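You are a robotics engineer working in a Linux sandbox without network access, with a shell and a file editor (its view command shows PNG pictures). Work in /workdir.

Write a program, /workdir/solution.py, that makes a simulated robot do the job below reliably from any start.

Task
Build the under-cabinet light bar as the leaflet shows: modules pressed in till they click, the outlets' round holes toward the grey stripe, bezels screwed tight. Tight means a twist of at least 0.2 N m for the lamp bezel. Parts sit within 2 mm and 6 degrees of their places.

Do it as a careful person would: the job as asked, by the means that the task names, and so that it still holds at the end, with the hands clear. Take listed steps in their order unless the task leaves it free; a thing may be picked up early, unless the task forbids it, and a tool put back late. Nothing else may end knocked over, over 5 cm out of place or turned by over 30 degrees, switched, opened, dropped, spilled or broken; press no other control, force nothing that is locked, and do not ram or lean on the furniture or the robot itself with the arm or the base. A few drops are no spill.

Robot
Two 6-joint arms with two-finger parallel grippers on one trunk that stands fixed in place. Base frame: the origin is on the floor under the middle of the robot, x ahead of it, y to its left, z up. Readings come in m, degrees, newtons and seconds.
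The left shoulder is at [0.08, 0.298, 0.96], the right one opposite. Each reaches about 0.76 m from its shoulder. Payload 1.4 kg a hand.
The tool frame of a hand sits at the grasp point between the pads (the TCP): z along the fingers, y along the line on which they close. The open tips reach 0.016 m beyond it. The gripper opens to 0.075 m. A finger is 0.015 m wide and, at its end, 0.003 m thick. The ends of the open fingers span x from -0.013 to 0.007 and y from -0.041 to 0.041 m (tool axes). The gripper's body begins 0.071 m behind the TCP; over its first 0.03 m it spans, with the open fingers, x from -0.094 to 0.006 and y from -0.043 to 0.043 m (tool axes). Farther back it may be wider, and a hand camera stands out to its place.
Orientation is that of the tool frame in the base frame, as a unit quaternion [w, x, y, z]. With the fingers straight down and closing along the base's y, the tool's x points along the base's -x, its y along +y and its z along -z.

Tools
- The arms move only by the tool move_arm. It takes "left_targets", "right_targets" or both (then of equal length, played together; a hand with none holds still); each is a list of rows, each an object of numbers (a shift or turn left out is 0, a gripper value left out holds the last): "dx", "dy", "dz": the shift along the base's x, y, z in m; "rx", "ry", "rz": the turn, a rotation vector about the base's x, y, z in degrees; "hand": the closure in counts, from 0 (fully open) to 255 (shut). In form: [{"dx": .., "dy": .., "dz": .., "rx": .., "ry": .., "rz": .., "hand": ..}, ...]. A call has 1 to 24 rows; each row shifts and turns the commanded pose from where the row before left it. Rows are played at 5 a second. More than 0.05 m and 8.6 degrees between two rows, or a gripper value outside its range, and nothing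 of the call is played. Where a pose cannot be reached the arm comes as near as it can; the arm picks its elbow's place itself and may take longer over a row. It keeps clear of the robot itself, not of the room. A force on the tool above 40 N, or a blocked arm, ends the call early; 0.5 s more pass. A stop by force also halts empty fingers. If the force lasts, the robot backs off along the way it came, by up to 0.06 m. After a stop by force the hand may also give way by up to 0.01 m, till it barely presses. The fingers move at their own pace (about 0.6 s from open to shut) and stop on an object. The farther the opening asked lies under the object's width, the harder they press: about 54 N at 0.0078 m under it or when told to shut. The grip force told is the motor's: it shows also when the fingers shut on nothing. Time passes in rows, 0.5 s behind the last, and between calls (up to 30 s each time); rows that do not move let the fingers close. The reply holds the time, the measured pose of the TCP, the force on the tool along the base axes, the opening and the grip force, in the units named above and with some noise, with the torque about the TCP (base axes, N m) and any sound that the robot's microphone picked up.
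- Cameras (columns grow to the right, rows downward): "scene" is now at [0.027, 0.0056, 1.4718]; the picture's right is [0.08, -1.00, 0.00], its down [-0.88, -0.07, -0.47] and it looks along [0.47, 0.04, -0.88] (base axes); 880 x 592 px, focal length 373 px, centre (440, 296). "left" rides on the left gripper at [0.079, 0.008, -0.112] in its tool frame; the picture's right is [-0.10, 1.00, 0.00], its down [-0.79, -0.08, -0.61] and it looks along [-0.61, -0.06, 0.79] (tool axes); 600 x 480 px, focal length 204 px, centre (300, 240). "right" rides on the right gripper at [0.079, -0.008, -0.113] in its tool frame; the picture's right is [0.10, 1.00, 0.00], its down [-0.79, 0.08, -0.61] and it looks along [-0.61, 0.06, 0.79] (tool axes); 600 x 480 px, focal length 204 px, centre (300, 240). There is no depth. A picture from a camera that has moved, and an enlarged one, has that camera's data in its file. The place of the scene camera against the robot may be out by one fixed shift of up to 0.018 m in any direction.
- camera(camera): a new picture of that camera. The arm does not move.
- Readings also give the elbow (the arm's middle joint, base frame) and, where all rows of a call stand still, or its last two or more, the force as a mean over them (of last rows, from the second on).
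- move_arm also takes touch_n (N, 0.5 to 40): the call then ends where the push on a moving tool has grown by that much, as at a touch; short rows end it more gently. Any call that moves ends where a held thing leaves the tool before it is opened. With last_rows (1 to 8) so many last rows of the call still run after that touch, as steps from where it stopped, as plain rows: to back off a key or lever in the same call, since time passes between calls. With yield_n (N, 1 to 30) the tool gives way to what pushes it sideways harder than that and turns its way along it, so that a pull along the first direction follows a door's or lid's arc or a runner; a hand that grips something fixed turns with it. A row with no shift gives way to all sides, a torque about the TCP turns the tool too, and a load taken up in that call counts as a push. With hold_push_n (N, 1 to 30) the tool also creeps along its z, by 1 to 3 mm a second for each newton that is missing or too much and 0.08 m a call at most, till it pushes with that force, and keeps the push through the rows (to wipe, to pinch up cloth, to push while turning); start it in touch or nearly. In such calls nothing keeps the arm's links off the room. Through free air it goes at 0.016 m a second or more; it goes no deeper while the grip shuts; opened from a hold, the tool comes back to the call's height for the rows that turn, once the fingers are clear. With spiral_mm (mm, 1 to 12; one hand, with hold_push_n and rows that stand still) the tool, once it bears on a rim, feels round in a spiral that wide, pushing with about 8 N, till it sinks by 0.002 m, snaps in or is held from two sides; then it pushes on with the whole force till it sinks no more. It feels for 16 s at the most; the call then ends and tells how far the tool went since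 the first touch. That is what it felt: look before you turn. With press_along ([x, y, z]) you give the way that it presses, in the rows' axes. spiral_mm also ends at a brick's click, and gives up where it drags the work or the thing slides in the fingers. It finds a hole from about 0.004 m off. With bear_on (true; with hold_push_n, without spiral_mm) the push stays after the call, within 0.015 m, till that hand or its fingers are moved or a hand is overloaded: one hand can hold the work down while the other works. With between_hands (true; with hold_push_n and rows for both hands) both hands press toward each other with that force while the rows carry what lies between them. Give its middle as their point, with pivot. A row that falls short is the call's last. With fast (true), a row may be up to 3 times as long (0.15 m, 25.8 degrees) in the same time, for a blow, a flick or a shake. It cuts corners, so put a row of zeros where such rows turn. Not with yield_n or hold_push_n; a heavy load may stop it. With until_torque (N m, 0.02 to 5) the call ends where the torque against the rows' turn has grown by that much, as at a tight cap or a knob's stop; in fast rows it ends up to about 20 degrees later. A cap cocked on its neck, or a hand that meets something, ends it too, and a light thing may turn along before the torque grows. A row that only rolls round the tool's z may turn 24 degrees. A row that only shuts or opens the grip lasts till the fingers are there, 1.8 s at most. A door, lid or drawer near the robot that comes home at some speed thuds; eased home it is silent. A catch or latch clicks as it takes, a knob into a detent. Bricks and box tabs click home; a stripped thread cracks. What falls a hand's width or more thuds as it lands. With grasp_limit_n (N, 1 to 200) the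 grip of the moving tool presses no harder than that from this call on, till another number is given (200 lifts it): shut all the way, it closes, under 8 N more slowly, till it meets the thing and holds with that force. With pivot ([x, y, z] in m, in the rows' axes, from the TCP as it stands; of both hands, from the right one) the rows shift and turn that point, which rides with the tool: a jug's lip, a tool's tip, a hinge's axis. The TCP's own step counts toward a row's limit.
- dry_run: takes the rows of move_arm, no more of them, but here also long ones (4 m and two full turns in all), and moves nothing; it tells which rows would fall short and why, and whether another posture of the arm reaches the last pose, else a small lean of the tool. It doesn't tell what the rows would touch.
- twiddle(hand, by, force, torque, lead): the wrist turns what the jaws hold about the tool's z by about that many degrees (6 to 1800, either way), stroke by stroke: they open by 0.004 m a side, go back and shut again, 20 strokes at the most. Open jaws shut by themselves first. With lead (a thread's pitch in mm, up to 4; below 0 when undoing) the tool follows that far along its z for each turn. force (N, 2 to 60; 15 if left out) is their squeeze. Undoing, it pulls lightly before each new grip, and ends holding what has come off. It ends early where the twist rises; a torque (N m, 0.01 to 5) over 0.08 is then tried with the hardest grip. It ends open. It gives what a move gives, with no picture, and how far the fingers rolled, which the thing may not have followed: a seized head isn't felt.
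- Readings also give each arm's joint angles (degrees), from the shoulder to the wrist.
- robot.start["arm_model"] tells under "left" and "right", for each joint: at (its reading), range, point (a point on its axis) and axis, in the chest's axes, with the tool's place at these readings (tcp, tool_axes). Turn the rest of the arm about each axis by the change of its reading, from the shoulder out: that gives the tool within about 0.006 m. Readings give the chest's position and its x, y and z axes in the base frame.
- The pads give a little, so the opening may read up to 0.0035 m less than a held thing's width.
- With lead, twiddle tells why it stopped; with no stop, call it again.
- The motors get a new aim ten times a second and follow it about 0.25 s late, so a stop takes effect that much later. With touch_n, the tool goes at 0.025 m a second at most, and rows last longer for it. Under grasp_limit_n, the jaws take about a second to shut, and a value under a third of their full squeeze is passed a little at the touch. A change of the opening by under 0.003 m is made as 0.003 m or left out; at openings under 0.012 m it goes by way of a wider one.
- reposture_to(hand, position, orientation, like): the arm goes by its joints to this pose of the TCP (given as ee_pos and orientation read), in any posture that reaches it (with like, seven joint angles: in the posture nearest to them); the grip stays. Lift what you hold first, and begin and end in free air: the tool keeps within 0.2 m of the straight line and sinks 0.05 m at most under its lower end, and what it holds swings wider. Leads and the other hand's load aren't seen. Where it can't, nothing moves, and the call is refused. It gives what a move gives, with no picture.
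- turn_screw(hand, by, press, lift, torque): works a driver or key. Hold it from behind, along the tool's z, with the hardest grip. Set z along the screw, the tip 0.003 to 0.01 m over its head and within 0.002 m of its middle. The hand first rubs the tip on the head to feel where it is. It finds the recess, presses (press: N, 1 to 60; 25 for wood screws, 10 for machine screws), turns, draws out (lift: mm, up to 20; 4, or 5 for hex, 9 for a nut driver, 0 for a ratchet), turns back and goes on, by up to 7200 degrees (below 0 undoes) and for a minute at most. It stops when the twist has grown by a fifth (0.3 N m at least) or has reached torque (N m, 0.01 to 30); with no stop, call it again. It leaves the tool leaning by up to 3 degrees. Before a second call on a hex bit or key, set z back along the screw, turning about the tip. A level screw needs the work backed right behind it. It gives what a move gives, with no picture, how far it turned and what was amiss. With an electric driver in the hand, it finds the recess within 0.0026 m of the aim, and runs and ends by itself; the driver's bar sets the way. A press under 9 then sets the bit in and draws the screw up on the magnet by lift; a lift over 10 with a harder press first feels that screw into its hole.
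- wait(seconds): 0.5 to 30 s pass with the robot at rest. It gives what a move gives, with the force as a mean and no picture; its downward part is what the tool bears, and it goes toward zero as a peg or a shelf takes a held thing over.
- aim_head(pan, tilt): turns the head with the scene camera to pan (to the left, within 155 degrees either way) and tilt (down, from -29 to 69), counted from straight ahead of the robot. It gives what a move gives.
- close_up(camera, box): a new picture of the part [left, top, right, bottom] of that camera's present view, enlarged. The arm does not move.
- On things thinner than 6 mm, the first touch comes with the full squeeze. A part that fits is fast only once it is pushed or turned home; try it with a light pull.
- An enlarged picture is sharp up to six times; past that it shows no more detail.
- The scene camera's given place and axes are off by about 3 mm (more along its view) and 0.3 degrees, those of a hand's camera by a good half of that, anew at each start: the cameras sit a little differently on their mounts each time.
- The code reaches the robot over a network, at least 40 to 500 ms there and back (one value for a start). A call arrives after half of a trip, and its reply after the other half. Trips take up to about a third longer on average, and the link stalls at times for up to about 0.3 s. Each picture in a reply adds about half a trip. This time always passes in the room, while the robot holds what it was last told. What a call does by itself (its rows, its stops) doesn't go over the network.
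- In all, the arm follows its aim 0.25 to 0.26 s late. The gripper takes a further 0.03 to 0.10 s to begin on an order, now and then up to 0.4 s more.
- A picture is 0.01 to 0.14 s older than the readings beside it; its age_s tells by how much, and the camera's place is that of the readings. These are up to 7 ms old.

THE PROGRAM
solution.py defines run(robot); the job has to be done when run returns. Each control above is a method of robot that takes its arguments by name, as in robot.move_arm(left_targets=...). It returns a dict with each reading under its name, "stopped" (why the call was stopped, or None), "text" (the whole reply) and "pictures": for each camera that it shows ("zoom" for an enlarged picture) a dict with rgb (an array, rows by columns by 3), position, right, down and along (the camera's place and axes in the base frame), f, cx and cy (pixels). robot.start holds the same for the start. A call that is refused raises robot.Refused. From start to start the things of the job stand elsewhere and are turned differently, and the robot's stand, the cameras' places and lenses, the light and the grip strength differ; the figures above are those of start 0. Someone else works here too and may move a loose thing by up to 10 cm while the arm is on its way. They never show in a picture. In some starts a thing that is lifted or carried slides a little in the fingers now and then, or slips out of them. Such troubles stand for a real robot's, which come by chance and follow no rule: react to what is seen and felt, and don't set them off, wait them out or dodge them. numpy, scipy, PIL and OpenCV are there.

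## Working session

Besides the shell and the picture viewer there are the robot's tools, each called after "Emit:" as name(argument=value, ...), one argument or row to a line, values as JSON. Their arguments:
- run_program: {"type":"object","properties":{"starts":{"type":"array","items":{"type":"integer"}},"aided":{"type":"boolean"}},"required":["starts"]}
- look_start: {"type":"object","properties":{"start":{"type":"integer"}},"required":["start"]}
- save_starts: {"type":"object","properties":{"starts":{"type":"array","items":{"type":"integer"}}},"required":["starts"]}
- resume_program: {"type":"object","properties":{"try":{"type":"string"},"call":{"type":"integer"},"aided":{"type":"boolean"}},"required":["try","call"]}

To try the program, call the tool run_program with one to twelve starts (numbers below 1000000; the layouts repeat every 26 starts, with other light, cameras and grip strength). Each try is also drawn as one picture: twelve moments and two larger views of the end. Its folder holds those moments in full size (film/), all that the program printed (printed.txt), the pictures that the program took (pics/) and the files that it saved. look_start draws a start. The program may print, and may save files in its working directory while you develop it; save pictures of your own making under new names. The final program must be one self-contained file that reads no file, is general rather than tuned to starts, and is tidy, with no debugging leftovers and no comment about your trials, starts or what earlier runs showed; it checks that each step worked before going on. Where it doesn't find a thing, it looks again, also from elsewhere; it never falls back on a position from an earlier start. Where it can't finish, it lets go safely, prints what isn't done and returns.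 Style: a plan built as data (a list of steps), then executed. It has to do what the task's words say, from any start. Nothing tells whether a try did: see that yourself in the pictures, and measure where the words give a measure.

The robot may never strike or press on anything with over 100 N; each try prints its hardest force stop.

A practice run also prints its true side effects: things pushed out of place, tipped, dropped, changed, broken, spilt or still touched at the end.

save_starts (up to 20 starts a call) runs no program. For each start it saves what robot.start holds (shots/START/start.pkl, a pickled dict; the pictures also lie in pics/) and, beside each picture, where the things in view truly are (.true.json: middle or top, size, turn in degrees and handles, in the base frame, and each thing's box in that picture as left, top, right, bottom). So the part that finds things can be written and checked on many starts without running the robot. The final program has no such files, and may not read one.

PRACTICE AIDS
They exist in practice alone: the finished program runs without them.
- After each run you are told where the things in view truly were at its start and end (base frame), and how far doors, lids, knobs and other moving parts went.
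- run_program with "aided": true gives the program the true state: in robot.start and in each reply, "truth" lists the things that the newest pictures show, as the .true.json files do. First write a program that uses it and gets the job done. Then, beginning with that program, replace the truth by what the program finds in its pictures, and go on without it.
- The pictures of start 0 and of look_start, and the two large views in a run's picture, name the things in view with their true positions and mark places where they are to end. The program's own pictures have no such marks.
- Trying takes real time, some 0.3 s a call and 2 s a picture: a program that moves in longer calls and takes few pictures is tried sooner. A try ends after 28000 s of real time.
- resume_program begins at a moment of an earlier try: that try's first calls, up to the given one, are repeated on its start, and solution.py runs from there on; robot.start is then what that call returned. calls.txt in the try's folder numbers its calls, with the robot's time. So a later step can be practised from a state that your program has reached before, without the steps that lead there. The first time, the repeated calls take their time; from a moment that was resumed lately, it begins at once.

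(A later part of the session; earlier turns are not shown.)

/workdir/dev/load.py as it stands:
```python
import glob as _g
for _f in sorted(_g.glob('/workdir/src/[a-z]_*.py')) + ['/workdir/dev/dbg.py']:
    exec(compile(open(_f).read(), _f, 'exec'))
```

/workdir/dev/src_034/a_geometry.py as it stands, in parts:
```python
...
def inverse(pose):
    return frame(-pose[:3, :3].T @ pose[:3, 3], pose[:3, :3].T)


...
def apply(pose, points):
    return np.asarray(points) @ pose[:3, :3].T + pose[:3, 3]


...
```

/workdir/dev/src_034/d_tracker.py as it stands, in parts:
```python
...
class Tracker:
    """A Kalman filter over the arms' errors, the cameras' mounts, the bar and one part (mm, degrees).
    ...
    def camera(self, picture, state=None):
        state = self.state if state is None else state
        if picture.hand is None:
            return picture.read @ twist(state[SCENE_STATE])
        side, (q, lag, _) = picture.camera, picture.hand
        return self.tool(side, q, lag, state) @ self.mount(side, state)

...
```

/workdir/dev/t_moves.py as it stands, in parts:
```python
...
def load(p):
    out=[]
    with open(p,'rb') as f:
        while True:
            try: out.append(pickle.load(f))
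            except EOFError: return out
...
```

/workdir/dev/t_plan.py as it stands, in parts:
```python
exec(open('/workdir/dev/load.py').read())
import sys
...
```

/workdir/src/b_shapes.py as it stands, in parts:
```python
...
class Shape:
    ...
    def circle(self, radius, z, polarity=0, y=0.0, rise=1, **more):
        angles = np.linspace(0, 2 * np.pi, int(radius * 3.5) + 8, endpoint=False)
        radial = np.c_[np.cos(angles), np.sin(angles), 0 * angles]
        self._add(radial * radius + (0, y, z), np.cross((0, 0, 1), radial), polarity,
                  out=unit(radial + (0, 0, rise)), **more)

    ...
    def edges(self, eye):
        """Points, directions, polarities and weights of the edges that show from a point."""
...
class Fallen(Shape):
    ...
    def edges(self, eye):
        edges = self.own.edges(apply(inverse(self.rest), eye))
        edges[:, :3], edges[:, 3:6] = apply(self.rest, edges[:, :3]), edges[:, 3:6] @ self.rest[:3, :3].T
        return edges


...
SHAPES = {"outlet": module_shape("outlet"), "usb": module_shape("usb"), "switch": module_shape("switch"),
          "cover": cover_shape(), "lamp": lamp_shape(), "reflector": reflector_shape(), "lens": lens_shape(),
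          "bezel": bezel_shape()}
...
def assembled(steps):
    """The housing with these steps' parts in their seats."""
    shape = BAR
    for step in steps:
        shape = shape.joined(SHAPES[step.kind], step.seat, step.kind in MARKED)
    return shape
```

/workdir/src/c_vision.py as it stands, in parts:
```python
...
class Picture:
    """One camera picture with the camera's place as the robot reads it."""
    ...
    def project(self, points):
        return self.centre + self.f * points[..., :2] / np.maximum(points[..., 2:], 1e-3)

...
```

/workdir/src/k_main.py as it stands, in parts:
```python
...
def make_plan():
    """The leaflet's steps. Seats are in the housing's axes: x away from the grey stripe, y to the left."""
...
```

```bash
cd /workdir; for s in 26 33; do echo "#### $s"; grep -v "^ *[0-9]* *\(look\|settle\|head:\|calibrated\)" runs/035_start$s/out.txt | cut -c1-200 | grep -v "stray? .* busy 0.[01]"; done | head -330
```

```text
#### 26
  30 survey 18 cover(666,-218) cover(321,382) outlet(569,-190) outlet(434,-148)? usb(302,-4) switch(650,-34) lamp(447,109) lamp(643,228) lamp(431,437) reflector(424,-75) reflector(642,437) reflector(5
  30 CKPT 0 t=44
  30 TOPPLE cover dev23 cover on end
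  30 GRASP cover dev23 Grasp(cost=np.float64(27.595051756813426), side='right', opening=0.075, heading=np.float64(30.0), tilt=np.float64(36.0), bank=np.float64(9.0))
  34   sighted cover dev23 [ 1.  -0.   0.2  0.6 -0.5 -0.2] facing 1.00
  41   shut 15.0
  43   turn cost 1000.0
  52   set down [ 0.7 -0.3  1.8  0.  -0.1  0.2]
  53 GRASP cover dev23 Grasp(cost=np.float64(0.09373770796443434), side='right', opening=np.float64(0.035499999999984495), heading=np.float64(0.0), tilt=np.float64(-24.0), bank=0.0)
  58   sighted cover dev23 [-0.6 -0.6 -0.2 -0.1 -0.4  0. ] facing 1.00
  62   shut 15.0
  64   turn cost 0.0
  65   ** right hand out of reach, approached as far as the arm can: row 10 (row 10: joint 4 at its end (1 is at the shoulder); short by 0.009 m and 0.0 degrees)
  73   set down [ 5.4  2.  -2.1  0.6 -0.8  0.1]
  74 STUDY cover on end [ 350.7   87.4  740.     0.     0.  -104.4]
  84 survey 17 cover(321,382) outlet(569,-190) outlet(434,-149)? usb(301,-4) switch(651,-34) lamp(643,228) lamp(447,109) lamp(430,437) reflector(424,-75) reflector(642,436) reflector(547,393) lens(234
  84 survey 1 cover(321,382) cover on end(364,90)! outlet(569,-190) outlet(434,-149)? usb(301,-4) switch(651,-34) lamp(643,228) lamp(447,109) lamp(430,437) reflector(424,-75) reflector(642,436) reflec
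  85    T end cover [0.355, 0.089, 0.78] 166.0 90 {}
  85    T end cover [0.319, 0.384, 0.755] -103.0 0 {}
  89   examine cover on end [ 350.7   87.4 -104.4] 0.00 0.91 9.2
  89   examine cover [347.2  96.3 -30. ] 0.33 0.36 1.0
  89   examine cover on end [ 355.7   84.9 -103. ] 0.71 0.91 9.2
  89   examine cover on its other end [356.6  88.7  77. ] 0.66 0.83 8.4
  89   examine cover on its back [364.5  77.  -32. ] 0.45 0.40 1.6
  89   examine cover on its face [315.3 108.  148. ] 0.43 0.39 1.3
  89   examine cover upside down [326.8 109.  148. ] 0.44 0.43 1.9
  89 VERDICT cover on end -> cover on end [ 354.2   86.1  740.     0.     0.  -104.2]
 100   examine cover on end [ 355.4   84.9 -104.4] 0.00 0.86 8.8
 100   examine cover [364.5 107.3  62. ] 0.33 0.40 1.8
 100   examine cover on end [355.5  85.7  75. ] 0.68 0.92 9.4
 100   examine cover on its other end [ 354.5   82.  -105. ] 0.66 0.85 8.4
 100   examine cover on its back [386.5 121.8  48.5] 0.46 0.48 2.8
 100   examine cover on its face [ 354.6   85.8 -131.5] 0.46 0.49 2.9
 100   examine cover upside down [ 356.2   91.7 -118. ] 0.44 0.55 3.8
 100 VERDICT cover on end -> cover on end [ 354.6   82.9  740.     0.     0.  -105. ]
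 106   examine cover on end [ 355.2   82.  -105.1] 0.00 0.83 8.1
 106   examine cover [348.8  83.  105. ] 0.46 0.47 2.8
 106   examine cover on end [ 354.8   82.1 -105. ] 0.72 0.85 8.4
 106   examine cover on its other end [ 354.8   82.1 -105. ] 0.67 0.80 7.9
 106   examine cover on its back [342.3 129.9 107. ] 0.44 0.55 3.8
 106   examine cover on its face [356.4  84.  -73. ] 0.42 0.52 3.5
 106   examine cover upside down [349.3  83.  -73. ] 0.59 0.72 6.4
 106 VERDICT cover on end -> cover on end [ 354.6   81.9  740.     0.     0.  -104.4]
 108 TOPPLE cover dev24 cover on its back
 108 GRASP cover dev24 Grasp(cost=np.float64(21.036993247648894), side='left', opening=np.float64(0.0496999999999703), heading=np.float64(0.0), tilt=np.float64(0.0), bank=0.0)
 117   sighted cover dev24 [ 0.2  0.   0.9 -0.2  0.1  0.7] facing 1.00
 121   shut 29.4
 123   turn cost 1000.0
 131   set down [ 0.  -2.   1.4 -0.2  0.  -0.1]
 132 GRASP cover dev24 Grasp(cost=np.float64(0.3007234414864568), side='right', opening=np.float64(0.0496999999999703), heading=np.float64(180.0), tilt=np.float64(48.0), bank=0.0)
 142   sighted cover dev24 [ 0.2  0.9  1.2 -0.  -0.3 -2.9] facing 1.00
 146   shut 29.7
 148   turn cost 0.2
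 157   set down [ 1.7 -0.7 -0.2 -0.1 -0.1 -0.2]
 158 STUDY cover on its back [ 313.5 -156.8  740.     0.     0.   -45.1]
 168 survey 18 cover(321,379) outlet(568,-192) outlet(432,-152)? usb(301,-7) switch(650,-37) lamp(446,106) lamp(642,225) lamp(430,433) reflector(423,-78) reflector(642,433) reflector(547,391) lens(233
 168   stray? 301 -146 busy 0.342  0.37  on end 0.44  on its other end 0.44  on its back 0.72  on its face 0.71  upside down 0.41
 168 survey 1 cover(321,379) cover on its back(317,-155)! outlet(568,-192) outlet(432,-152)? usb(301,-7) switch(650,-37) lamp(446,106) lamp(642,225) lamp(430,433) reflector(423,-78) reflector(642,433)
 169    T end cover [0.301, -0.133, 0.748] 45.0 90 {}
 169    T end cover [0.319, 0.384, 0.755] -103.0 0 {}
 175   examine cover on its back [ 313.5 -156.8  -45.1] 0.00 0.90 9.0
 175   examine cover [ 292.6 -130.2  -45. ] 0.35 0.54 4.0
 175   examine cover on end [ 280.5 -123.9   43. ] 0.17 0.23 -1.0
 175   examine cover on its other end [ 276.8 -127.7 -133. ] 0.16 0.22 -1.1
 175   examine cover on its back [ 311.  -162.8  -47. ] 0.58 0.56 4.0
 175   examine cover on its face [ 278.1 -127.8  135. ] 0.56 0.61 4.9
 175   examine cover upside down [ 307.6 -156.7  -45. ] 0.34 0.43 2.0
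 175 VERDICT cover on its back -> cover on its back [ 312.1 -155.7  740.     0.     0.   -44.8]
 185   examine cover on its back [ 315.7 -155.3  -44.7] 0.00 0.90 8.5
 185   examine cover [ 292.5 -150.9  -45. ] 0.37 0.42 2.0
 185   examine cover on end [ 317.1 -157.1  136.5] 0.22 0.32 0.4
 185   examine cover on its other end [ 317.1 -157.1  136.5] 0.21 0.31 0.1
 185   examine cover on its back [ 316.9 -155.9  -45. ] 0.62 0.90 8.6
 185   examine cover on its face [ 283. -122.  135.] 0.57 0.83 7.6
 185   examine cover upside down [ 276.  -133.4  135. ] 0.35 0.39 1.2
 185 VERDICT cover on its back -> cover on its back [ 316.1 -155.9  740.     0.     0.   -45.3]
 194   examine cover on its back [ 316.5 -155.9  -45.2] 0.00 0.71 6.0
 194   examine cover [ 296.6 -138.8  -45. ] 0.35 0.43 2.2
 194   examine cover on end [ 290.3 -153.3  -30. ] 0.21 0.20 -1.1
 194   examine cover on its other end [ 286.9 -151.3  150. ] 0.22 0.18 -1.3
 194   examine cover on its back [ 307.  -161.3  -45. ] 0.49 0.81 7.4
 194   examine cover on its face [ 273.1 -127.4  135. ] 0.45 0.76 6.9
 194   examine cover upside down [ 313.6 -155.8  -45. ] 0.39 0.47 2.5
 194 VERDICT cover on its back -> cover on its back [ 307.5 -159.5  740.     0.     0.   -45.7]
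 196 GRASP cover on its back Grasp(cost=np.float64(0.24127012889469657), side='right', opening=np.float64(0.0496999999999703), heading=np.float64(0.0), tilt=np.float64(-34.0), bank=0.0)
 204   sighted cover on its back [ 3.1  5.   0.6 -1.3 -1.1  0.4] facing 1.00
 208   shut 30.0
 210   turn cost 0.0
 219   set down [ 3.5 -0.5  0.1  0.3 -0.2  0.1]
 220 STUDY cover on end [314.9 130.7 740.    0.    0.  150.3]
 221    T end cover [0.319, 0.133, 0.78] 62.0 90 {}
 221    T end cover [0.319, 0.384, 0.755] -103.0 0 {}
 226   examine cover on end [314.9 130.7 150.3] 0.00 0.80 6.6
 226   examine cover [316.6 143.2  69.5] 0.38 0.46 2.9
 226   examine cover on end [317.4 129.1 152. ] 0.77 0.80 6.6
 226   examine cover on its other end [317.4 129.1 152. ] 0.74 0.75 6.2
 226   examine cover on its back [ 323.9  133.2 -127.5] 0.52 0.49 2.9
 226   examine cover on its face [ 324.   133.2 -127.5] 0.50 0.49 2.9
 226   examine cover upside down [ 308.2  120.2 -110.5] 0.43 0.51 3.2
 226 VERDICT cover on end -> cover on end [316.8 128.9 740.    0.    0.  151.6]
 236   examine cover on end [316.4 127.7 152.7] 0.00 0.84 8.6
 236   examine cover [307.4 134.2 -30. ] 0.42 0.33 0.6
 236   examine cover on end [318.2 129.1 152. ] 0.69 0.84 8.6
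 236   examine cover on its other end [321.6 127.3 -28. ] 0.68 0.82 7.9
 236   examine cover on its back [353.2  99.7 -30. ] 0.42 0.40 1.5
 236   examine cover on its face [311.6 123.7 150. ] 0.39 0.26 -0.6
 236   examine cover upside down [318.1 128.2 150. ] 0.53 0.42 1.9
 236 VERDICT cover on end -> cover on end [317.8 129.2 740.    0.    0.  151.4]
 238 GRASP cover on end Grasp(cost=np.float64(3.9941259715456634), side='right', opening=np.float64(0.035499999999984495), heading=np.float64(0.0), tilt=np.float64(-26.0), bank=0.0)
 247   sighted cover on end [ 0.   0.9 -0.7  0.  -0.2  0.1] facing 1.00
 252   shut 15.0
 254   turn cost 0.1
 263   set down [ 2.8 -3.6 -1.3 -0.2 -0.5  0.1]
 264 STUDY cover [ 318.6   91.6  740.     0.     0.  -120.2]
 265    T end cover [0.324, 0.104, 0.755] -30.0 0 {}
 265    T end cover [0.319, 0.384, 0.755] -103.0 0 {}
 273   examine cover [ 318.6   91.6 -120.2] 0.00 0.67 5.8
 273   examine cover [ 324.1   99.6 -120. ] 0.76 0.69 6.3
 273   examine cover on end [313.   65.7 -45. ] 0.16 0.17 -2.0
 273   examine cover on its other end [309.7  68.9 135. ] 0.14 0.16 -2.1
 273   examine cover on its back [ 299.8   84.4 -118. ] 0.44 0.46 2.3
 273   examine cover on its face [ 299.4   84.9 -118. ] 0.42 0.41 1.7
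 273   examine cover upside down [ 312.1   78.3 -120. ] 0.70 0.51 3.0
 273 VERDICT cover -> cover [ 324.    98.5  740.     0.     0.  -120.5]
 283   examine cover [ 324.7   99.  -119.9] 0.00 0.74 7.1
 283   examine cover [ 323.7   99.5 -120. ] 0.78 0.72 6.7
 283   examine cover on end [ 310.1   74.9 -123.5] 0.36 0.34 0.6
 283   examine cover on its other end [329.2 105.2  58. ] 0.34 0.39 1.2
 283   examine cover on its back [ 313.4   94.2 -122. ] 0.38 0.54 3.6
 283   examine cover on its face [347.6 128.8  60. ] 0.34 0.46 2.5
 283   examine cover upside down [335.7 120.3  60. ] 0.79 0.69 5.3
 283 VERDICT cover -> cover [ 323.7   99.7  740.     0.     0.  -120.3]
 285 TOPPLE cover dev25 cover on end
 285 GRASP cover dev25 Grasp(cost=np.float64(21.081816259625313), side='left', opening=np.float64(0.035499999999984495), heading=np.float64(180.0), tilt=np.float64(0.0), bank=0.0)
 293   sighted cover dev25 [-2.2 -4.6  0.1 -1.4 -0.6  0.2] facing 1.00
 297   shut 15.0
 299   turn cost 1000.0
 307   set down [ 1.5 -0.3 -0.6 -0.4 -0.4  0.2]
 308 GRASP cover dev25 Grasp(cost=np.float64(0.12427638227902196), side='left', opening=np.float64(0.035499999999984495), heading=np.float64(180.0), tilt=np.float64(48.0), bank=0.0)
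 313   sighted cover dev25 [ 3.1  2.5  0.   1.3 -0.1 -0.6] facing 1.00
 317   shut 15.3
 319   turn cost 0.1
 328   set down [-0.8  0.4  0.2  0.1 -0.1 -0.1]
 329 STUDY cover on end [290.9 319.8 740.    0.    0.   75.1]
 338 survey 17 cover(324,100) outlet(568,-191) outlet(432,-150)? usb(301,-5) switch(649,-37) lamp(445,107) lamp(641,226) lamp(429,434) reflector(423,-78) reflector(641,434) reflector(546,391) lens(233
 338   stray? 295 319 busy 0.249  0.28  on end 0.69  on its other end 0.66  on its back 0.29  on its face 0.27  upside down 0.32
 338   stray? 425 482 busy 0.302  0.26  on end 0.13  on its other end 0.12  on its back 0.38  on its face 0.39  upside down 0.28
 338   stray? 425 539 busy 0.283  0.23  on end 0.19  on its other end 0.20  on its back 0.33  on its face 0.30  upside down 0.24
 338   stray? 509 482 busy 0.306  0.24  on end 0.14  on its other end 0.14  on its back 0.40  on its face 0.40  upside down 0.29
 338   stray? 508 539 busy 0.262  0.20  on end 0.16  on its other end 0.17  on its back 0.32  on its face 0.31  upside down 0.23
 338 survey 1 cover(324,100) cover on end(290,314)! outlet(568,-191) outlet(432,-150)? usb(301,-5) switch(649,-37) lamp(445,107) lamp(641,226) lamp(429,434) reflector(423,-78) reflector(641,434) refle
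 339    T end cover [0.324, 0.104, 0.755] -30.0 0 {}
 339    T end cover [0.29, 0.317, 0.78] -15.0 90 {}
 344   examine cover on end [290.9 319.8  75.1] 0.00 0.80 7.7
 344   examine cover [301.9 304.4 167. ] 0.35 0.43 2.3
 344   examine cover on end [293.4 315.8  75. ] 0.77 0.81 7.7
 344   examine cover on its other end [293.3 315.3  77. ] 0.75 0.86 8.5
 344   examine cover on its back [293.  313.4 167. ] 0.55 0.59 4.4
 344   examine cover on its face [339.8 302.6 -13. ] 0.52 0.55 4.0
 344   examine cover upside down [325.3 298.5 -13. ] 0.40 0.46 2.4
 344 VERDICT cover on end -> cover on its other end [293.  315.4 740.    0.    0.   76. ]
 351   examine cover on end [292.5 315.5  75.7] 0.00 0.92 9.4
 351   examine cover [314.  298.7 -52.5] 0.33 0.49 3.3
 351   examine cover on end [292.  315.1  75. ] 0.75 0.94 9.7
 351   examine cover on its other end [292.  315.1  75. ] 0.70 0.87 9.0
 351   examine cover on its back [327.7 270.1 -50.5] 0.38 0.56 4.0
 351   examine cover on its face [292.2 313.2 129.5] 0.39 0.51 3.3
 351   examine cover upside down [299.4 317.7 127.5] 0.44 0.60 4.6
 351 VERDICT cover on end -> cover on end [291.4 315.6 740.    0.    0.   75.1]
 358   examine cover on end [291.5 315.6  75.6] 0.00 0.88 8.8
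 358   examine cover [ 308.2  329.7 -127.5] 0.41 0.49 3.4
 358   examine cover on end [292.8 317.5  73. ] 0.71 0.88 8.8
 358   examine cover on its other end [292.8 317.5  73. ] 0.68 0.83 8.1
 358   examine cover on its back [ 289.1  316.7 -127.5] 0.48 0.55 3.9
 358   examine cover on its face [318.3 354.7  52.5] 0.47 0.53 3.6
 358   examine cover upside down [323.3 349.2  52.5] 0.53 0.56 3.9
 358 VERDICT cover on end -> cover on end [292.1 317.4 740.    0.    0.   74.3]
 360 TOPPLE cover dev26 cover upside down
 360 GRASP cover dev26 Grasp(cost=np.float64(0.057603712905890475), side='right', opening=np.float64(0.035499999999984495), heading=np.float64(180.0), tilt=np.float64(60.0), bank=0.0)
 368   sighted cover dev26 [ 3.6 -2.5  1.2 -0.3  0.1  0.6] facing 1.00
 375   shut 15.0
 377   turn cost 0.0
 386   set down [-0.   1.2  0.3  0.2  0.2  0.1]
 387 STUDY cover upside down [ 322.1 -140.9  740.     0.     0.     0.2]
 397 survey 18 cover(323,101) cover(294,-138)! outlet(568,-190) outlet(432,-149)? usb(300,-5) switch(649,-35) lamp(641,227) lamp(445,108) lamp(429,436) reflector(423,-77) reflector(641,434) reflector(
 398    T end cover [0.324, 0.104, 0.755] -30.0 0 {}
 398    T end cover [0.295, -0.136, 0.755] -91.0 180 {}
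 403   examine cover upside down [ 322.1 -140.9    0.2] 0.00 0.82 7.9
 403   examine cover [ 294.6 -140.   180. ] 0.55 0.80 8.8
 403   examine cover on end [ 279.7 -153.4   58. ] 0.17 0.25 -0.7
 403   examine cover on its other end [ 273.3 -158.1  -54. ] 0.17 0.30 -0.1
 403   examine cover on its back [ 317.6 -158.9   -2. ] 0.39 0.44 2.1
 403   examine cover on its face [ 269.7 -156.8  178. ] 0.39 0.42 1.9
 403   examine cover upside down [ 318.6 -140.     0. ] 0.60 0.82 7.9
 403 VERDICT cover upside down -> cover [ 294.4 -139.8  740.     0.     0.   179.3]
 412   examine cover upside down [ 318.4 -140.1   -0.8] 0.00 0.91 8.7
 412   examine cover [ 293.4 -139.     0. ] 0.57 0.89 9.6
 412   examine cover on end [ 322.3 -140.6   13.5] 0.16 0.19 -1.6
 412   examine cover on its other end [ 318.5 -141.9 -168.5] 0.15 0.20 -1.6
 412   examine cover on its back [ 267.5 -142.6  178. ] 0.37 0.52 3.2
 412   examine cover on its face [ 266.9 -143.1  180. ] 0.37 0.49 2.9
 412   examine cover upside down [ 316.9 -139.     0. ] 0.65 0.91 8.8
 412 VERDICT cover upside down -> cover [ 293.9 -138.8  740.     0.     0.    -0.8]
 418   examine cover upside down [ 317.7 -138.9   -0.9] 0.00 0.95 9.9
 418   examine cover [ 289.7 -141.3    0. ] 0.45 0.90 10.5
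 418   examine cover on end [ 314.3 -141.5  169. ] 0.24 0.39 1.4
 418   examine cover on its other end [ 312.8 -143.8  178. ] 0.20 0.41 1.6
 418   examine cover on its back [ 262.7 -151.5  178. ] 0.38 0.61 4.7
 418   examine cover on its face [ 262.7 -151.1  178. ] 0.35 0.57 4.3
 418   examine cover upside down [ 313.7 -141.3    0. ] 0.56 0.95 9.9
 418 VERDICT cover upside down -> cover upside down [ 315.4 -139.5  740.     0.     0.    -0.6]
 420 GRASP cover upside down Grasp(cost=np.float64(0.48168905405991425), side='right', opening=np.float64(0.035499999999984495), heading=np.float64(0.0), tilt=np.float64(-24.0), bank=0.0)
 428   sighted cover upside down [ 4.5 -2.5 -0.5 -0.9 -1.3 -0. ] facing 1.00
 432   shut 15.0
 434   turn cost 0.0
 435   ** right hand out of reach, approached as far as the arm can: row 10 (row 10: joint 4 at its end (1 is at the shoulder); short by 0.013 m and 0.0 degrees)
 443   set down [ 5.2  1.  -1.3  0.4 -0.5  0.3]
 444 STUDY cover on end [290.4 321.7 740.    0.    0.   75.4]
 445    T end cover [0.324, 0.104, 0.755] -30.0 0 {}
 445    T end cover [0.292, 0.321, 0.78] -14.0 90 {}
 453   examine cover on end [290.4 321.7  75.4] 0.00 0.78 7.3
 453   examine cover [ 300.   343.8 -103. ] 0.36 0.48 3.1
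 453   examine cover on end [295.9 321.2  77. ] 0.78 0.76 7.0
 453   examine cover on its other end [295.9 321.2  77. ] 0.76 0.74 6.8
 453   examine cover on its back [329.3 325.9   7.5] 0.35 0.39 1.4
 453   examine cover on its face [ 289.2  320.7 -172.5] 0.33 0.40 1.6
 453   examine cover upside down [ 279.7  326.7 -172.5] 0.36 0.42 1.8
 453 VERDICT cover on end -> cover on end [294.6 321.4 740.    0.    0.   76.1]
 460   examine cover on end [294.6 321.1  76.2] 0.00 0.92 9.4
 460   examine cover [288.7 322.3 -54.5] 0.37 0.41 1.9
 460   examine cover on end [294.2 320.7  77. ] 0.73 0.90 9.2
 460   examine cover on its other end [294.2 320.7  77. ] 0.68 0.85 8.7
 460   examine cover on its back [314.6 273.7 -54.5] 0.46 0.54 3.7
 460   examine cover on its face [286.8 312.8 125.5] 0.43 0.50 3.2
 460   examine cover upside down [293.3 315.8 125.5] 0.47 0.53 3.6
 460 VERDICT cover on end -> cover on end [293.8 320.9 740.    0.    0.   75.9]
 462 GRASP cover on end Grasp(cost=np.float64(0.13492799783074627), side='left', opening=np.float64(0.035499999999984495), heading=np.float64(0.0), tilt=np.float64(-42.0), bank=0.0)
 469   sighted cover on end [-2.1  3.4  0.1  0.2  0.3 -1.6] facing 1.00
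 473   shut 15.3
 475   turn cost 0.0
 484   set down [ 5.2  0.  -0.7 -0.1 -0.5 -0.2]
 485 STUDY cover [ 295.7 -103.1  740.     0.     0.   119.9]
 486    T end cover [0.324, 0.104, 0.755] -30.0 0 {}
 486    T end cover [0.305, -0.105, 0.755] -151.0 0 {}
 491   examine cover [ 295.7 -103.1  119.9] 0.00 0.71 7.0
 491   examine cover [ 300.7 -111.6  120. ] 0.65 0.74 7.5
 491   examine cover on end [287.7 -88.4 120. ] 0.45 0.42 2.0
 491   examine cover on its other end [289.2 -91.3 -60. ] 0.44 0.44 2.1
 491   examine cover on its back [277.7 -85.3 120. ] 0.48 0.45 2.3
 491   examine cover on its face [ 306.7 -135.9  -60. ] 0.51 0.53 3.6
 491   examine cover upside down [ 312.7 -132.4  -60. ] 0.69 0.67 5.7
 491 VERDICT cover -> cover [ 297.2 -105.5  740.     0.     0.   119.5]
 501   examine cover [ 300.4 -106.4  119.5] 0.00 0.79 8.1
 501   examine cover [ 304.9 -106.4  -60. ] 0.66 0.69 6.3
 501   examine cover on end [281.7 -98.  152. ] 0.16 0.19 -1.7
 501   examine cover on its other end [324.2 -94.8 -47. ] 0.13 0.12 -2.4
 501   examine cover on its back [ 304.9 -135.7  -60. ] 0.36 0.31 0.1
 501   examine cover on its face [280.9 -94.1 120. ] 0.43 0.40 1.4
 501   examine cover upside down [ 316.9 -127.2  -60. ] 0.63 0.72 6.0
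 501 VERDICT cover -> cover [ 304.  -106.2  740.     0.     0.   118.8]
#### 33
  30 survey 18 cover(465,-380) cover(711,304) outlet(707,-303) outlet(475,-37) usb(696,-89) switch(512,-297) lamp(334,61) lamp(375,-15) lamp(550,252) reflector(435,-107) reflector(436,194) reflector(4
  30 CKPT 0 t=36
  30 TOPPLE reflector dev23 reflector on its side
  30 GRASP reflector dev23 Grasp(cost=np.float64(0.3696328541678565), side='right', opening=np.float64(0.058499999999961506), heading=np.float64(180.0), tilt=np.float64(50.0), bank=0.0)
  35   sighted reflector dev23 [ 0.7 -0.3  0.8  0.1 -0.3 -0.1] facing 1.00
  40   shut 37.3
  42   turn cost 0.1
  51   set down [ 2.4 -0.8  1.7 -0.2  0.2  0.1]
  52 STUDY reflector on its side [ 289.3 -184.7  740.     0.     0.    89.8]
  63 survey 17 cover(465,-380) cover(712,303) outlet(707,-303) outlet(475,-38) usb(696,-90) switch(512,-298) lamp(334,59) lamp(550,251) lamp(376,-16) reflector(436,193) reflector(485,86) lens(374,-258
  63   stray? 288 -196 busy 0.212  0.19  on its side 0.40  upside down 0.22
  63 survey 1 cover(465,-380) cover(712,303) outlet(707,-303) outlet(475,-38) usb(696,-90) switch(512,-298) lamp(334,59) lamp(550,251) lamp(376,-16) reflector(436,193) reflector(485,86) reflector on i
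  64    T reflector [0.476, 0.081, 0.746] 25.0 0 {}
  64    T reflector [0.275, -0.199, 0.759] -1.0 90 {}
  64    T reflector [0.428, 0.189, 0.746] 104.0 0 {}
  69   examine reflector on its side [ 289.3 -184.7   89.8] 0.00 0.79 6.4
  69   examine reflector [ 293.2 -214.2  180. ] 0.26 0.24 -0.9
  69   examine reflector on its side [ 288.2 -191.2   90. ] 0.44 0.79 6.3
  69   examine reflector upside down [ 290.2 -208.7  180. ] 0.36 0.33 0.3
  69 VERDICT reflector on its side -> reflector on its side [ 289.6 -188.3  740.     0.     0.    89.9]
  79   examine reflector on its side [ 288.1 -189.2   89.8] 0.00 0.60 3.5
  79   examine reflector [ 296.5 -185.8  180. ] 0.15 0.18 -1.9
  79   examine reflector on its side [ 288.  -202.3  -90. ] 0.42 0.49 2.4
  79   examine reflector upside down [ 287.5 -190.3  180. ] 0.16 0.16 -1.5
  79 VERDICT reflector on its side -> reflector on its side [ 287.4 -187.3  740.     0.     0.    90.4]
  88   examine reflector on its side [ 287.  -186.3   90.5] 0.00 0.78 6.2
  88   examine reflector [ 280.5 -209.6  180. ] 0.27 0.26 -0.5
  88   examine reflector on its side [ 284. -196.   90.] 0.44 0.78 6.1
  88   examine reflector upside down [ 285.  -214.1  180. ] 0.32 0.29 -0.1
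  88 VERDICT reflector on its side -> reflector on its side [ 286.4 -188.4  740.     0.     0.    90. ]
  90 TOPPLE reflector dev24 reflector upside down
  90 GRASP reflector dev24 Grasp(cost=np.float64(0.5644492867430296), side='right', opening=np.float64(0.058499999999961506), heading=np.float64(0.0), tilt=np.float64(-40.0), bank=0.0)
  98   sighted reflector dev24 [-0.9  2.4  1.1  0.  -0.6 -0.1] facing 1.00
 103   shut 38.0
 106   turn cost 0.0
 116   set down [11.1  4.  -2.1  0.6 -1.3 -0.5]
 117 STUDY reflector upside down [ 413.6   59.2  740.     0.     0.  -134.4]
 128 survey 17 cover(464,-380) cover(711,303) outlet(706,-304) outlet(475,-38) usb(696,-90) switch(510,-298) lamp(375,-17) lamp(333,59) lamp(549,250) reflector(435,192) reflector(484,85) lens(359,-131
 128   stray? 396 42 busy 0.237  0.37  on its side 0.34  upside down 0.55
 128   stray? 482 341 busy 0.280  0.26  on its side 0.42  upside down 0.28
 128 survey 1 cover(464,-380) cover(711,303) outlet(706,-304) outlet(475,-38) usb(696,-90) switch(510,-298) lamp(375,-17) lamp(333,59) lamp(549,250) reflector(435,192) reflector(484,85) reflector upsi
 129    T reflector [0.476, 0.081, 0.746] 25.0 0 {}
 129    T reflector [0.401, 0.039, 0.745] 60.0 180 {}
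 129    T reflector [0.428, 0.189, 0.746] 104.0 0 {}
 133   examine reflector upside down [ 413.6   59.2 -134.4] 0.00 0.11 -2.0
 133   examine reflector [403.6  48.2 180. ] 0.37 0.25 -0.7
 133   examine reflector on its side [413.8  39.7 -41. ] 0.39 0.32 0.3
 133   examine reflector upside down [402.6  48.2 180. ] 0.48 0.56 2.8
 133 VERDICT reflector upside down -> reflector upside down [408.8  44.8 740.    0.    0.  179.6]
 143   examine reflector upside down [ 410.8   43.3 -135.1] 0.00 0.55 2.7
 143   examine reflector [413.2  46.3 180. ] 0.33 0.36 1.0
 143   examine reflector on its side [405.6  39.1  64. ] 0.31 0.25 -0.6
 143   examine reflector upside down [410.2  43.3 180. ] 0.54 0.56 2.7
 143 VERDICT reflector upside down -> reflector upside down [ 411.    43.8  740.     0.     0.  -135.1]
 149   examine reflector upside down [ 410.9   44.  -135. ] 0.00 0.38 0.9
 149   examine reflector [413.7  38.8 180. ] 0.45 0.34 0.7
 149   examine reflector on its side [414.9  28.4 -81. ] 0.54 0.29 -0.1
 149   examine reflector upside down [411.7  45.8 180. ] 0.72 0.43 1.4
 149 VERDICT reflector upside down -> reflector upside down [ 411.9   45.2  740.    -0.    -0.  -180. ]
 151 GRASP reflector upside down Grasp(cost=np.float64(0.2741330305333012), side='left', opening=np.float64(0.058499999999961506), heading=np.float64(180.0), tilt=np.float64(44.0), bank=0.0)
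 159   sighted reflector upside down [2.7 2.5 1.2 0.2 2.7 0.3] facing 1.00
 163   shut 36.6
 165   turn cost 0.2
 174   set down [ 0.5  1.7 -0.6  0.2 -0.1 -0.6]
 175 STUDY reflector on its side [289.8 144.5 740.    0.    0.   75.1]
 176    T reflector [0.476, 0.081, 0.746] 25.0 0 {}
 176    T reflector [0.272, 0.115, 0.746] 13.0 0 {}
 176    T reflector [0.459, 0.236, 0.746] 102.0 0 {}
```

```bash
cd /workdir && for s in 33 28 29; do echo "#### $s"; grep -v "^ *[0-9]* *\(look\|settle\|head:\|calibrated\|examine\|stray\|survey\|sighted\|turn cost\)" runs/035_start$s/out.txt | grep -v " T .* 0 {}" | sed 's/np.float64//g; s/Grasp(cost=//; s/\([0-9]\.[0-9][0-9][0-9]\)[0-9]*/\1/g' | awk -v s=$s 's!=33 || $1>174' | cut -c1-170; done
```

```text
#### 33
 175 STUDY reflector on its side [289.8 144.5 740.    0.    0.   75.1]
 181 VERDICT reflector on its side -> reflector [ 280.4  116.4  740.    -0.    -0.  -180. ]
 190 VERDICT reflector -> reflector [281.8 119.  740.    0.    0.  180. ]
 192 TOPPLE lens dev25 lens on its side
 192 GRASP lens dev25 (1.506), side='right', opening=(0.058), heading=(180.0), tilt=(50.0), bank=0.0)
 201   shut 37.3
 212   set down [ 3.  -0.2  1.4  0.5 -0.1  0.7]
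 213 STUDY lens on its side [ 303.3 -116.9  740.     0.     0.   120.5]
 230 VERDICT lens on its side -> lens [ 321.7 -154.9  740.    -0.    -0.  -179.6]
 240 VERDICT lens -> lens [ 321.9 -154.6  740.    -0.    -0.  -179.6]
 249 VERDICT lens -> lens [ 321.4 -156.   740.    -0.    -0.  -179.6]
Traceback (most recent call last):
  File "<string>", line 38, in experiment
  File "<string>", line 4, in topple
  File "solution.py", line 312, in __init__
    self.solid(apply(self.rest, corners) / MM)
    ~~~~~~~~~~^^^^^^^^^^^^^^^^^^^^^^^^^^^^^^^^
  File "solution.py", line 219, in solid
    self.solids.append(np.unique(ConvexHull(corners).equations.round(7), axis=0))
                                 ~~~~~~~~~~^^^^^^^^^
  File "scipy/spatial/_qhull.pyx", line 2492, in scipy.spatial._qhull.ConvexHull.__init__
  File "scipy/spatial/_qhull.pyx", line 356, in scipy.spatial._qhull._Qhull.__init__
scipy.spatial._qhull.QhullError: QH6013 qhull input error: input is less than 3-dimensional since all points have the same x coordinate    0
While executing:  | qhull i Qt
Options selected for Qhull 2020.2.r 2020/08/31:
  run-id 512224028  incidence  Qtriangulate  _pre-merge  _zero-centrum
  _max-width 0.006  Error-roundoff 9e-18  _one-merge 6.3e-17
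  _near-inside 3.1e-16  Visible-distance 1.8e-17  U-max-coplanar 1.8e-17
  Width-outside 3.6e-17  _wide-facet 1.1e-16  _maxoutside 7.2e-17
#### 28
  30 CKPT 0 t=36
  30 TOPPLE outlet dev23 outlet on its side
  30 GRASP outlet dev23 (1.628), side='right', opening=(0.062), heading=(180.0), tilt=(40.0), bank=0.0)
  39   shut 41.1
  50   set down [-1.   1.1  1.1  0.4  0.3 -0.1]
  51 STUDY outlet on its side [297.4 -78.5 740.    0.    0.  -14.6]
  62    T outlet module [0.292, -0.074, 0.756] 166.0 80 {}
  67 VERDICT outlet on its side -> outlet on its side [297.2 -78.  740.    0.    0.  -15.2]
  77 VERDICT outlet on its side -> outlet on its side [296.6 -75.6 740.    0.    0.  -15.1]
  86 VERDICT outlet on its side -> outlet on its side [297.7 -73.7 740.    0.    0.  -15. ]
  88 TOPPLE outlet dev24 outlet upside down
  88 GRASP outlet dev24 (21.151), side='left', opening=(0.062), heading=(180.0), tilt=(0.0), bank=0.0)
  98   shut 41.2
 108   set down [ 1.6  1.1  0.7  0.5 -0.5 -0.2]
 109 GRASP outlet dev24 (0.524), side='left', opening=(0.062), heading=(180.0), tilt=(48.0), bank=0.0)
 121   shut 41.1
 132   set down [ 0.9  0.1  0.1 -0.4 -0.7 -0.1]
 133 STUDY outlet upside down [ 402.5   -7.1  740.     0.     0.  -135.4]
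 145    T outlet module [0.403, -0.002, 0.756] -133.0 180 {}
 150 VERDICT outlet upside down -> outlet upside down [ 404.5   -7.   740.     0.     0.  -133.5]
 158 VERDICT outlet upside down -> outlet upside down [ 406.2   -4.9  740.     0.     0.  -134. ]
 166 VERDICT outlet upside down -> outlet upside down [ 406.3   -4.8  740.     0.     0.  -133.5]
 168 GRASP outlet upside down (0.158), side='right', opening=(0.062), heading=(180.0), tilt=(48.0), bank=0.0)
 180   shut 40.7
 191   set down [-2.4 -0.7 -0.3 -0.2  0.1 -0.1]
 192 STUDY outlet on its side [294.3 -76.  740.    0.    0.  164.7]
 193    T outlet module [0.296, -0.073, 0.756] -15.0 80 {}
 201 VERDICT outlet on its side -> outlet on its side [293.1 -74.1 740.    0.    0.  164.3]
 211 VERDICT outlet on its side -> outlet on its side [294.3 -71.9 740.    0.    0.  164.3]
 213 GRASP outlet on its side (21.143), side='left', opening=(0.062), heading=(180.0), tilt=(0.0), bank=0.0)
 226   shut 41.1
 236   set down [ 4.2 -2.9 -1.  -0.5 -0.7  0.2]
 237 GRASP outlet on its side (0.282), side='right', opening=(0.062), heading=(180.0), tilt=(48.0), bank=0.0)
 251   shut 41.1
 262   set down [-0.5 -1.2  0.1 -0.1  0.2  0. ]
 263 STUDY outlet [ 292.   -74.8  740.     0.     0.  -105.1]
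 273 VERDICT outlet -> outlet [ 291.9  -72.   740.     0.     0.  -105.2]
 283 VERDICT outlet -> outlet [ 293.9  -70.3  740.     0.     0.  -105.2]
 285 TOPPLE usb dev25 usb on end
 285 GRASP usb dev25 (30.729), side='right', opening=0.075, heading=(232.5), tilt=(51.0), bank=(0.0))
TROUBLE the right hand doesn't come to rest where it should
 311 CKPT 0 t=599
 311 TOPPLE switch dev26 switch on its side
 311 GRASP switch dev26 (0.316), side='right', opening=(0.062), heading=(0.0), tilt=(-36.0), bank=0.0)
 321   shut 41.1
 332   set down [-1.  -0.5  3.4  0.   0.2 -0. ]
 333 STUDY switch on its side [ 368.5 -129.7  740.     0.     0.  -150. ]
 348 VERDICT switch on its side -> switch on its side [ 367.7 -129.9  740.     0.     0.  -149.5]
 357 VERDICT switch on its side -> switch on its side [ 365.4 -130.7  740.     0.     0.  -149.6]
 366 VERDICT switch on its side -> switch on its side [ 365.3 -130.   740.     0.     0.  -149.5]
 368 GRASP switch on its side (0.331), side='right', opening=(0.062), heading=(180.0), tilt=(52.0), bank=0.0)
 378   shut 41.1
 389   set down [-2.1  1.   0.7  0.2  0.3  0.1]
 390 STUDY switch [ 359.  -149.2  740.     0.     0.     0.2]
 397 VERDICT switch -> switch [ 362.9 -150.1  740.     0.     0.     0.1]
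 406 VERDICT switch -> switch [ 363.1 -150.2  740.     0.     0.     0.3]
 413 hand view lens(338,117) lamp(444,254) lamp(486,327) bezel(305,28) reflector(412,108)
 420 hand view bezel(307,27) lens(524,-299) cover(350,-304) lens(340,114) switch(363,-153) reflector(414,105) outlet(295,-74)
 427 hand view bezel(643,153) lens(524,-294) bezel(630,11) cover(615,309) outlet(606,-245) reflector(634,-106) reflector(655,-15)
 434 hand view lens(523,-299) lens(683,-344) bezel(630,4) usb(723,-276) outlet(605,-249) reflector(655,31) reflector(634,-113) reflector(414,104)
#### 29
  30 CKPT 0 t=34
  30 TOPPLE lamp dev23 lamp on its side
  30 GRASP lamp dev23 (0.272), side='left', opening=(0.058), heading=(180.0), tilt=(50.0), bank=0.0)
  40   shut 37.1
  51   set down [ 1.1  3.3  2.   0.1  0.3 -0.2]
  52 STUDY lamp on its side [293.3 363.8 740.    0.    0.   90.1]
  63    T lamp module [0.286, 0.361, 0.759] 1.0 90 {}
  68 VERDICT lamp on its side -> lamp on its side [288.  363.2 740.    0.    0.   89.5]
  75 VERDICT lamp on its side -> lamp on its side [286.  364.3 740.    0.    0.   90.1]
  82 VERDICT lamp on its side -> lamp on its side [286.1 363.6 740.    0.    0.   90.3]
  84 TOPPLE lamp dev24 lamp upside down
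  84 GRASP lamp dev24 (0.440), side='left', opening=(0.058), heading=(0.0), tilt=(-34.0), bank=0.0)
  94   shut 37.1
 105   set down [ 1.8  0.4 -1.4  0.1 -0.1  0. ]
 106 STUDY lamp upside down [ 340.4 -120.1  740.     0.     0.   120.1]
 118    T lamp module [0.347, -0.117, 0.75] 87.0 180 {}
 122 VERDICT lamp upside down -> lamp upside down [ 340.8 -119.   740.     0.     0.   120.1]
 132 VERDICT lamp upside down -> lamp upside down [ 341.4 -119.7  740.     0.     0.   120.1]
 138 VERDICT lamp upside down -> lamp upside down [ 341.5 -120.8  740.     0.     0.   119.2]
 140 GRASP lamp upside down (0.093), side='left', opening=(0.058), heading=(180.0), tilt=(50.0), bank=0.0)
 151   shut 37.1
 162   set down [ 1.2 -0.8  0.6 -0.2  0.  -0.2]
 163 STUDY lamp on its side [293.7 287.3 740.    0.    0.  134.8]
 164    T lamp module [0.298, 0.284, 0.759] 45.0 90 {}
 169 VERDICT lamp on its side -> lamp on its side [294.9 285.9 740.    0.    0.  134.7]
 175 VERDICT lamp on its side -> lamp on its side [294.2 284.8 740.    0.    0.  134.8]
 177 GRASP lamp on its side (2.045), side='left', opening=(0.058), heading=(180.0), tilt=(38.0), bank=0.0)
 187   shut 37.1
 198   set down [ 0.8  0.4  0.7 -0.1 -0.   0.5]
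 199 STUDY lamp [290.3 360.7 740.    0.    0.   90. ]
 205 VERDICT lamp -> lamp [291.9 358.6 740.    0.    0.   90. ]
 212 VERDICT lamp -> lamp [292.5 358.7 740.    0.    0.   90. ]
 214 TOPPLE bezel dev25 bezel on its side
 214 GRASP bezel dev25 (21.115), side='left', opening=0.072, heading=(180.0), tilt=(0.0), bank=0.0)
 223   shut 55.4
 233   set down [-1.   0.   2.3  0.1 -0.1 -0.1]
 234 GRASP bezel dev25 (0.265), side='left', opening=0.072, heading=(180.0), tilt=(44.0), bank=0.0)
 243   shut 55.4
 254   set down [ 3.2 -2.2 -0.2 -0.   0.1  0.5]
 255 STUDY bezel on its side [ 329.5  104.2  740.     0.     0.  -120. ]
 266    T lamp bezel [0.338, 0.109, 0.769] 151.0 90 {}
 271 VERDICT bezel on its side -> bezel on its side [ 331.9  104.8  740.     0.     0.  -119.3]
 281 VERDICT bezel on its side -> bezel on its side [ 332.3  103.7  740.     0.     0.  -120.1]
 291 VERDICT bezel on its side -> bezel on its side [ 332.   104.1  740.     0.     0.  -120.2]
 293 TOPPLE bezel dev26 bezel upside down
 293 GRASP bezel dev26 (0.500), side='left', opening=0.072, heading=(0.0), tilt=(-30.0), bank=0.0)
 304   shut 56.4
 315   set down [ 0.6  0.2  1.4 -0.1 -0.3 -0.3]
 316 STUDY bezel upside down [333.   77.5 740.    0.    0.  134.9]
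 331 VERDICT bezel upside down -> bezel upside down [ 339.7   81.5  740.    -0.    -0.  -179.9]
 340 VERDICT bezel upside down -> bezel upside down [339.   79.2 740.    0.    0.  134.7]
 347 VERDICT bezel upside down -> bezel upside down [340.1  77.9 740.    0.    0.  134.9]
 349 GRASP bezel upside down (0.186), side='left', opening=0.072, heading=(180.0), tilt=(54.0), bank=0.0)
 362   shut 56.1
 373   set down [ 0.2 -1.8  2.7 -0.4  0.3 -0.2]
 374 STUDY bezel on its side [303.2  86.3 740.    0.    0.   74.6]
 375    T lamp bezel [0.306, 0.088, 0.769] -15.0 90 {}
 381 VERDICT bezel on its side -> bezel on its side [303.7  90.5 740.    0.    0.   74.4]
 391 VERDICT bezel on its side -> bezel on its side [302.8  88.6 740.    0.    0.   73.8]
 393 GRASP bezel on its side (0.780), side='left', opening=0.072, heading=(0.0), tilt=(-40.0), bank=0.0)
 406   shut 55.8
 417   set down [-0.   0.7  2.7 -0.5  0.6 -0.3]
 418 STUDY bezel [416.6  60.3 740.    0.    0.  149.5]
 425 VERDICT bezel -> bezel [421.7  56.5 740.    0.    0.  149.1]
 434 VERDICT bezel -> bezel [422.1  55.3 740.    0.    0.  149.5]
 444 hand view lens(403,-161) lens(379,-8) bezel(393,344) lamp(549,443) bezel(422,57) cover(424,151) reflector(282,-67) reflector(324,197)
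 451 hand view lens(403,-163) lens(508,-167) lens(379,-8) bezel(422,55) outlet(451,-242) reflector(281,-67) reflector(432,89) reflector(274,-156)
 458 hand view lens(508,-166) lamp(548,443) bezel(637,422) outlet(620,200) lens(379,-8) bezel(422,56) switch(591,-209) cover(423,151) cover(667,-105) usb(499,-134)
 465 hand view lens(508,-167) lens(380,-7) bezel(422,56) outlet(620,200) cover(667,-106) usb(743,-153) switch(590,-210) outlet(504,-297) outlet(543,-298) outlet(450,-241)
```

```bash
cd /workdir && cat > dev/t_exam.py <<'EOF'
exec(open('/workdir/dev/load.py').read())
import re
PLAN=make_plan()
def load_exam(f):
    e=pickle.load(open(f,'rb')); tr=Tracker(); tr.state,tr.cov,tr.mounts=e['state'],e['cov'],e['mounts']
    tr.built=assembled([s for s in PLAN if s.name in e['done']]); p=Picture(e['camera'],e['data']); p.hand=e['hand']
    return tr,p,e['form'],e['pose']
def crop(tr,p,form,pose,r=0.045,size=300,draw=False):
    c=apply(inverse(tr.camera(p))@pose,SHAPES[form].middle); u,v=p.project(c); h=p.f*r/c[2]; k=size/2/h
    im=cv2.warpAffine(p.rgb[:,:,::-1],np.array([[k,0,size/2-k*(u-.5)],[0,k,size/2-k*(v-.5)]]),(size,size),flags=cv2.INTER_CUBIC)
    if draw:
        for a,b in p.project(tr.edges(p,'part')[:,:3]): cv2.circle(im,(int((size/2+k*(a-u))*16),int((size/2+k*(b-v))*16)),12,(255,0,255),-1,cv2.LINE_AA,4)
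    return im
def grid(ims,n):
    ims=ims+[0*ims[0]]*(-len(ims)%n); return np.vstack([np.hstack(ims[i:i+n]) for i in range(0,len(ims),n)])
EOF
cat > /tmp/t2.py <<'EOF'
exec(open('/workdir/dev/t_exam.py').read())
for s in (26,28,29,33):
    ims=[]
    for f in sorted(glob.glob('/workdir/runs/035_start%d/exam_*.pkl'%s)):
        tr,p,form,pose=load_exam(f); im=crop(tr,p,form,pose,0.05 if s==26 else 0.04,260); cv2.putText(im,f[-8:-4]+' '+form,(2,12),0,0.42,(0,255,0)); ims.append(im)
    cv2.imwrite('/tmp/ex%d.jpg'%s,grid(ims,6)); print(s,len(ims))
EOF
python /tmp/t2.py
```

```text
26 20
28 15
29 20
33 11
```

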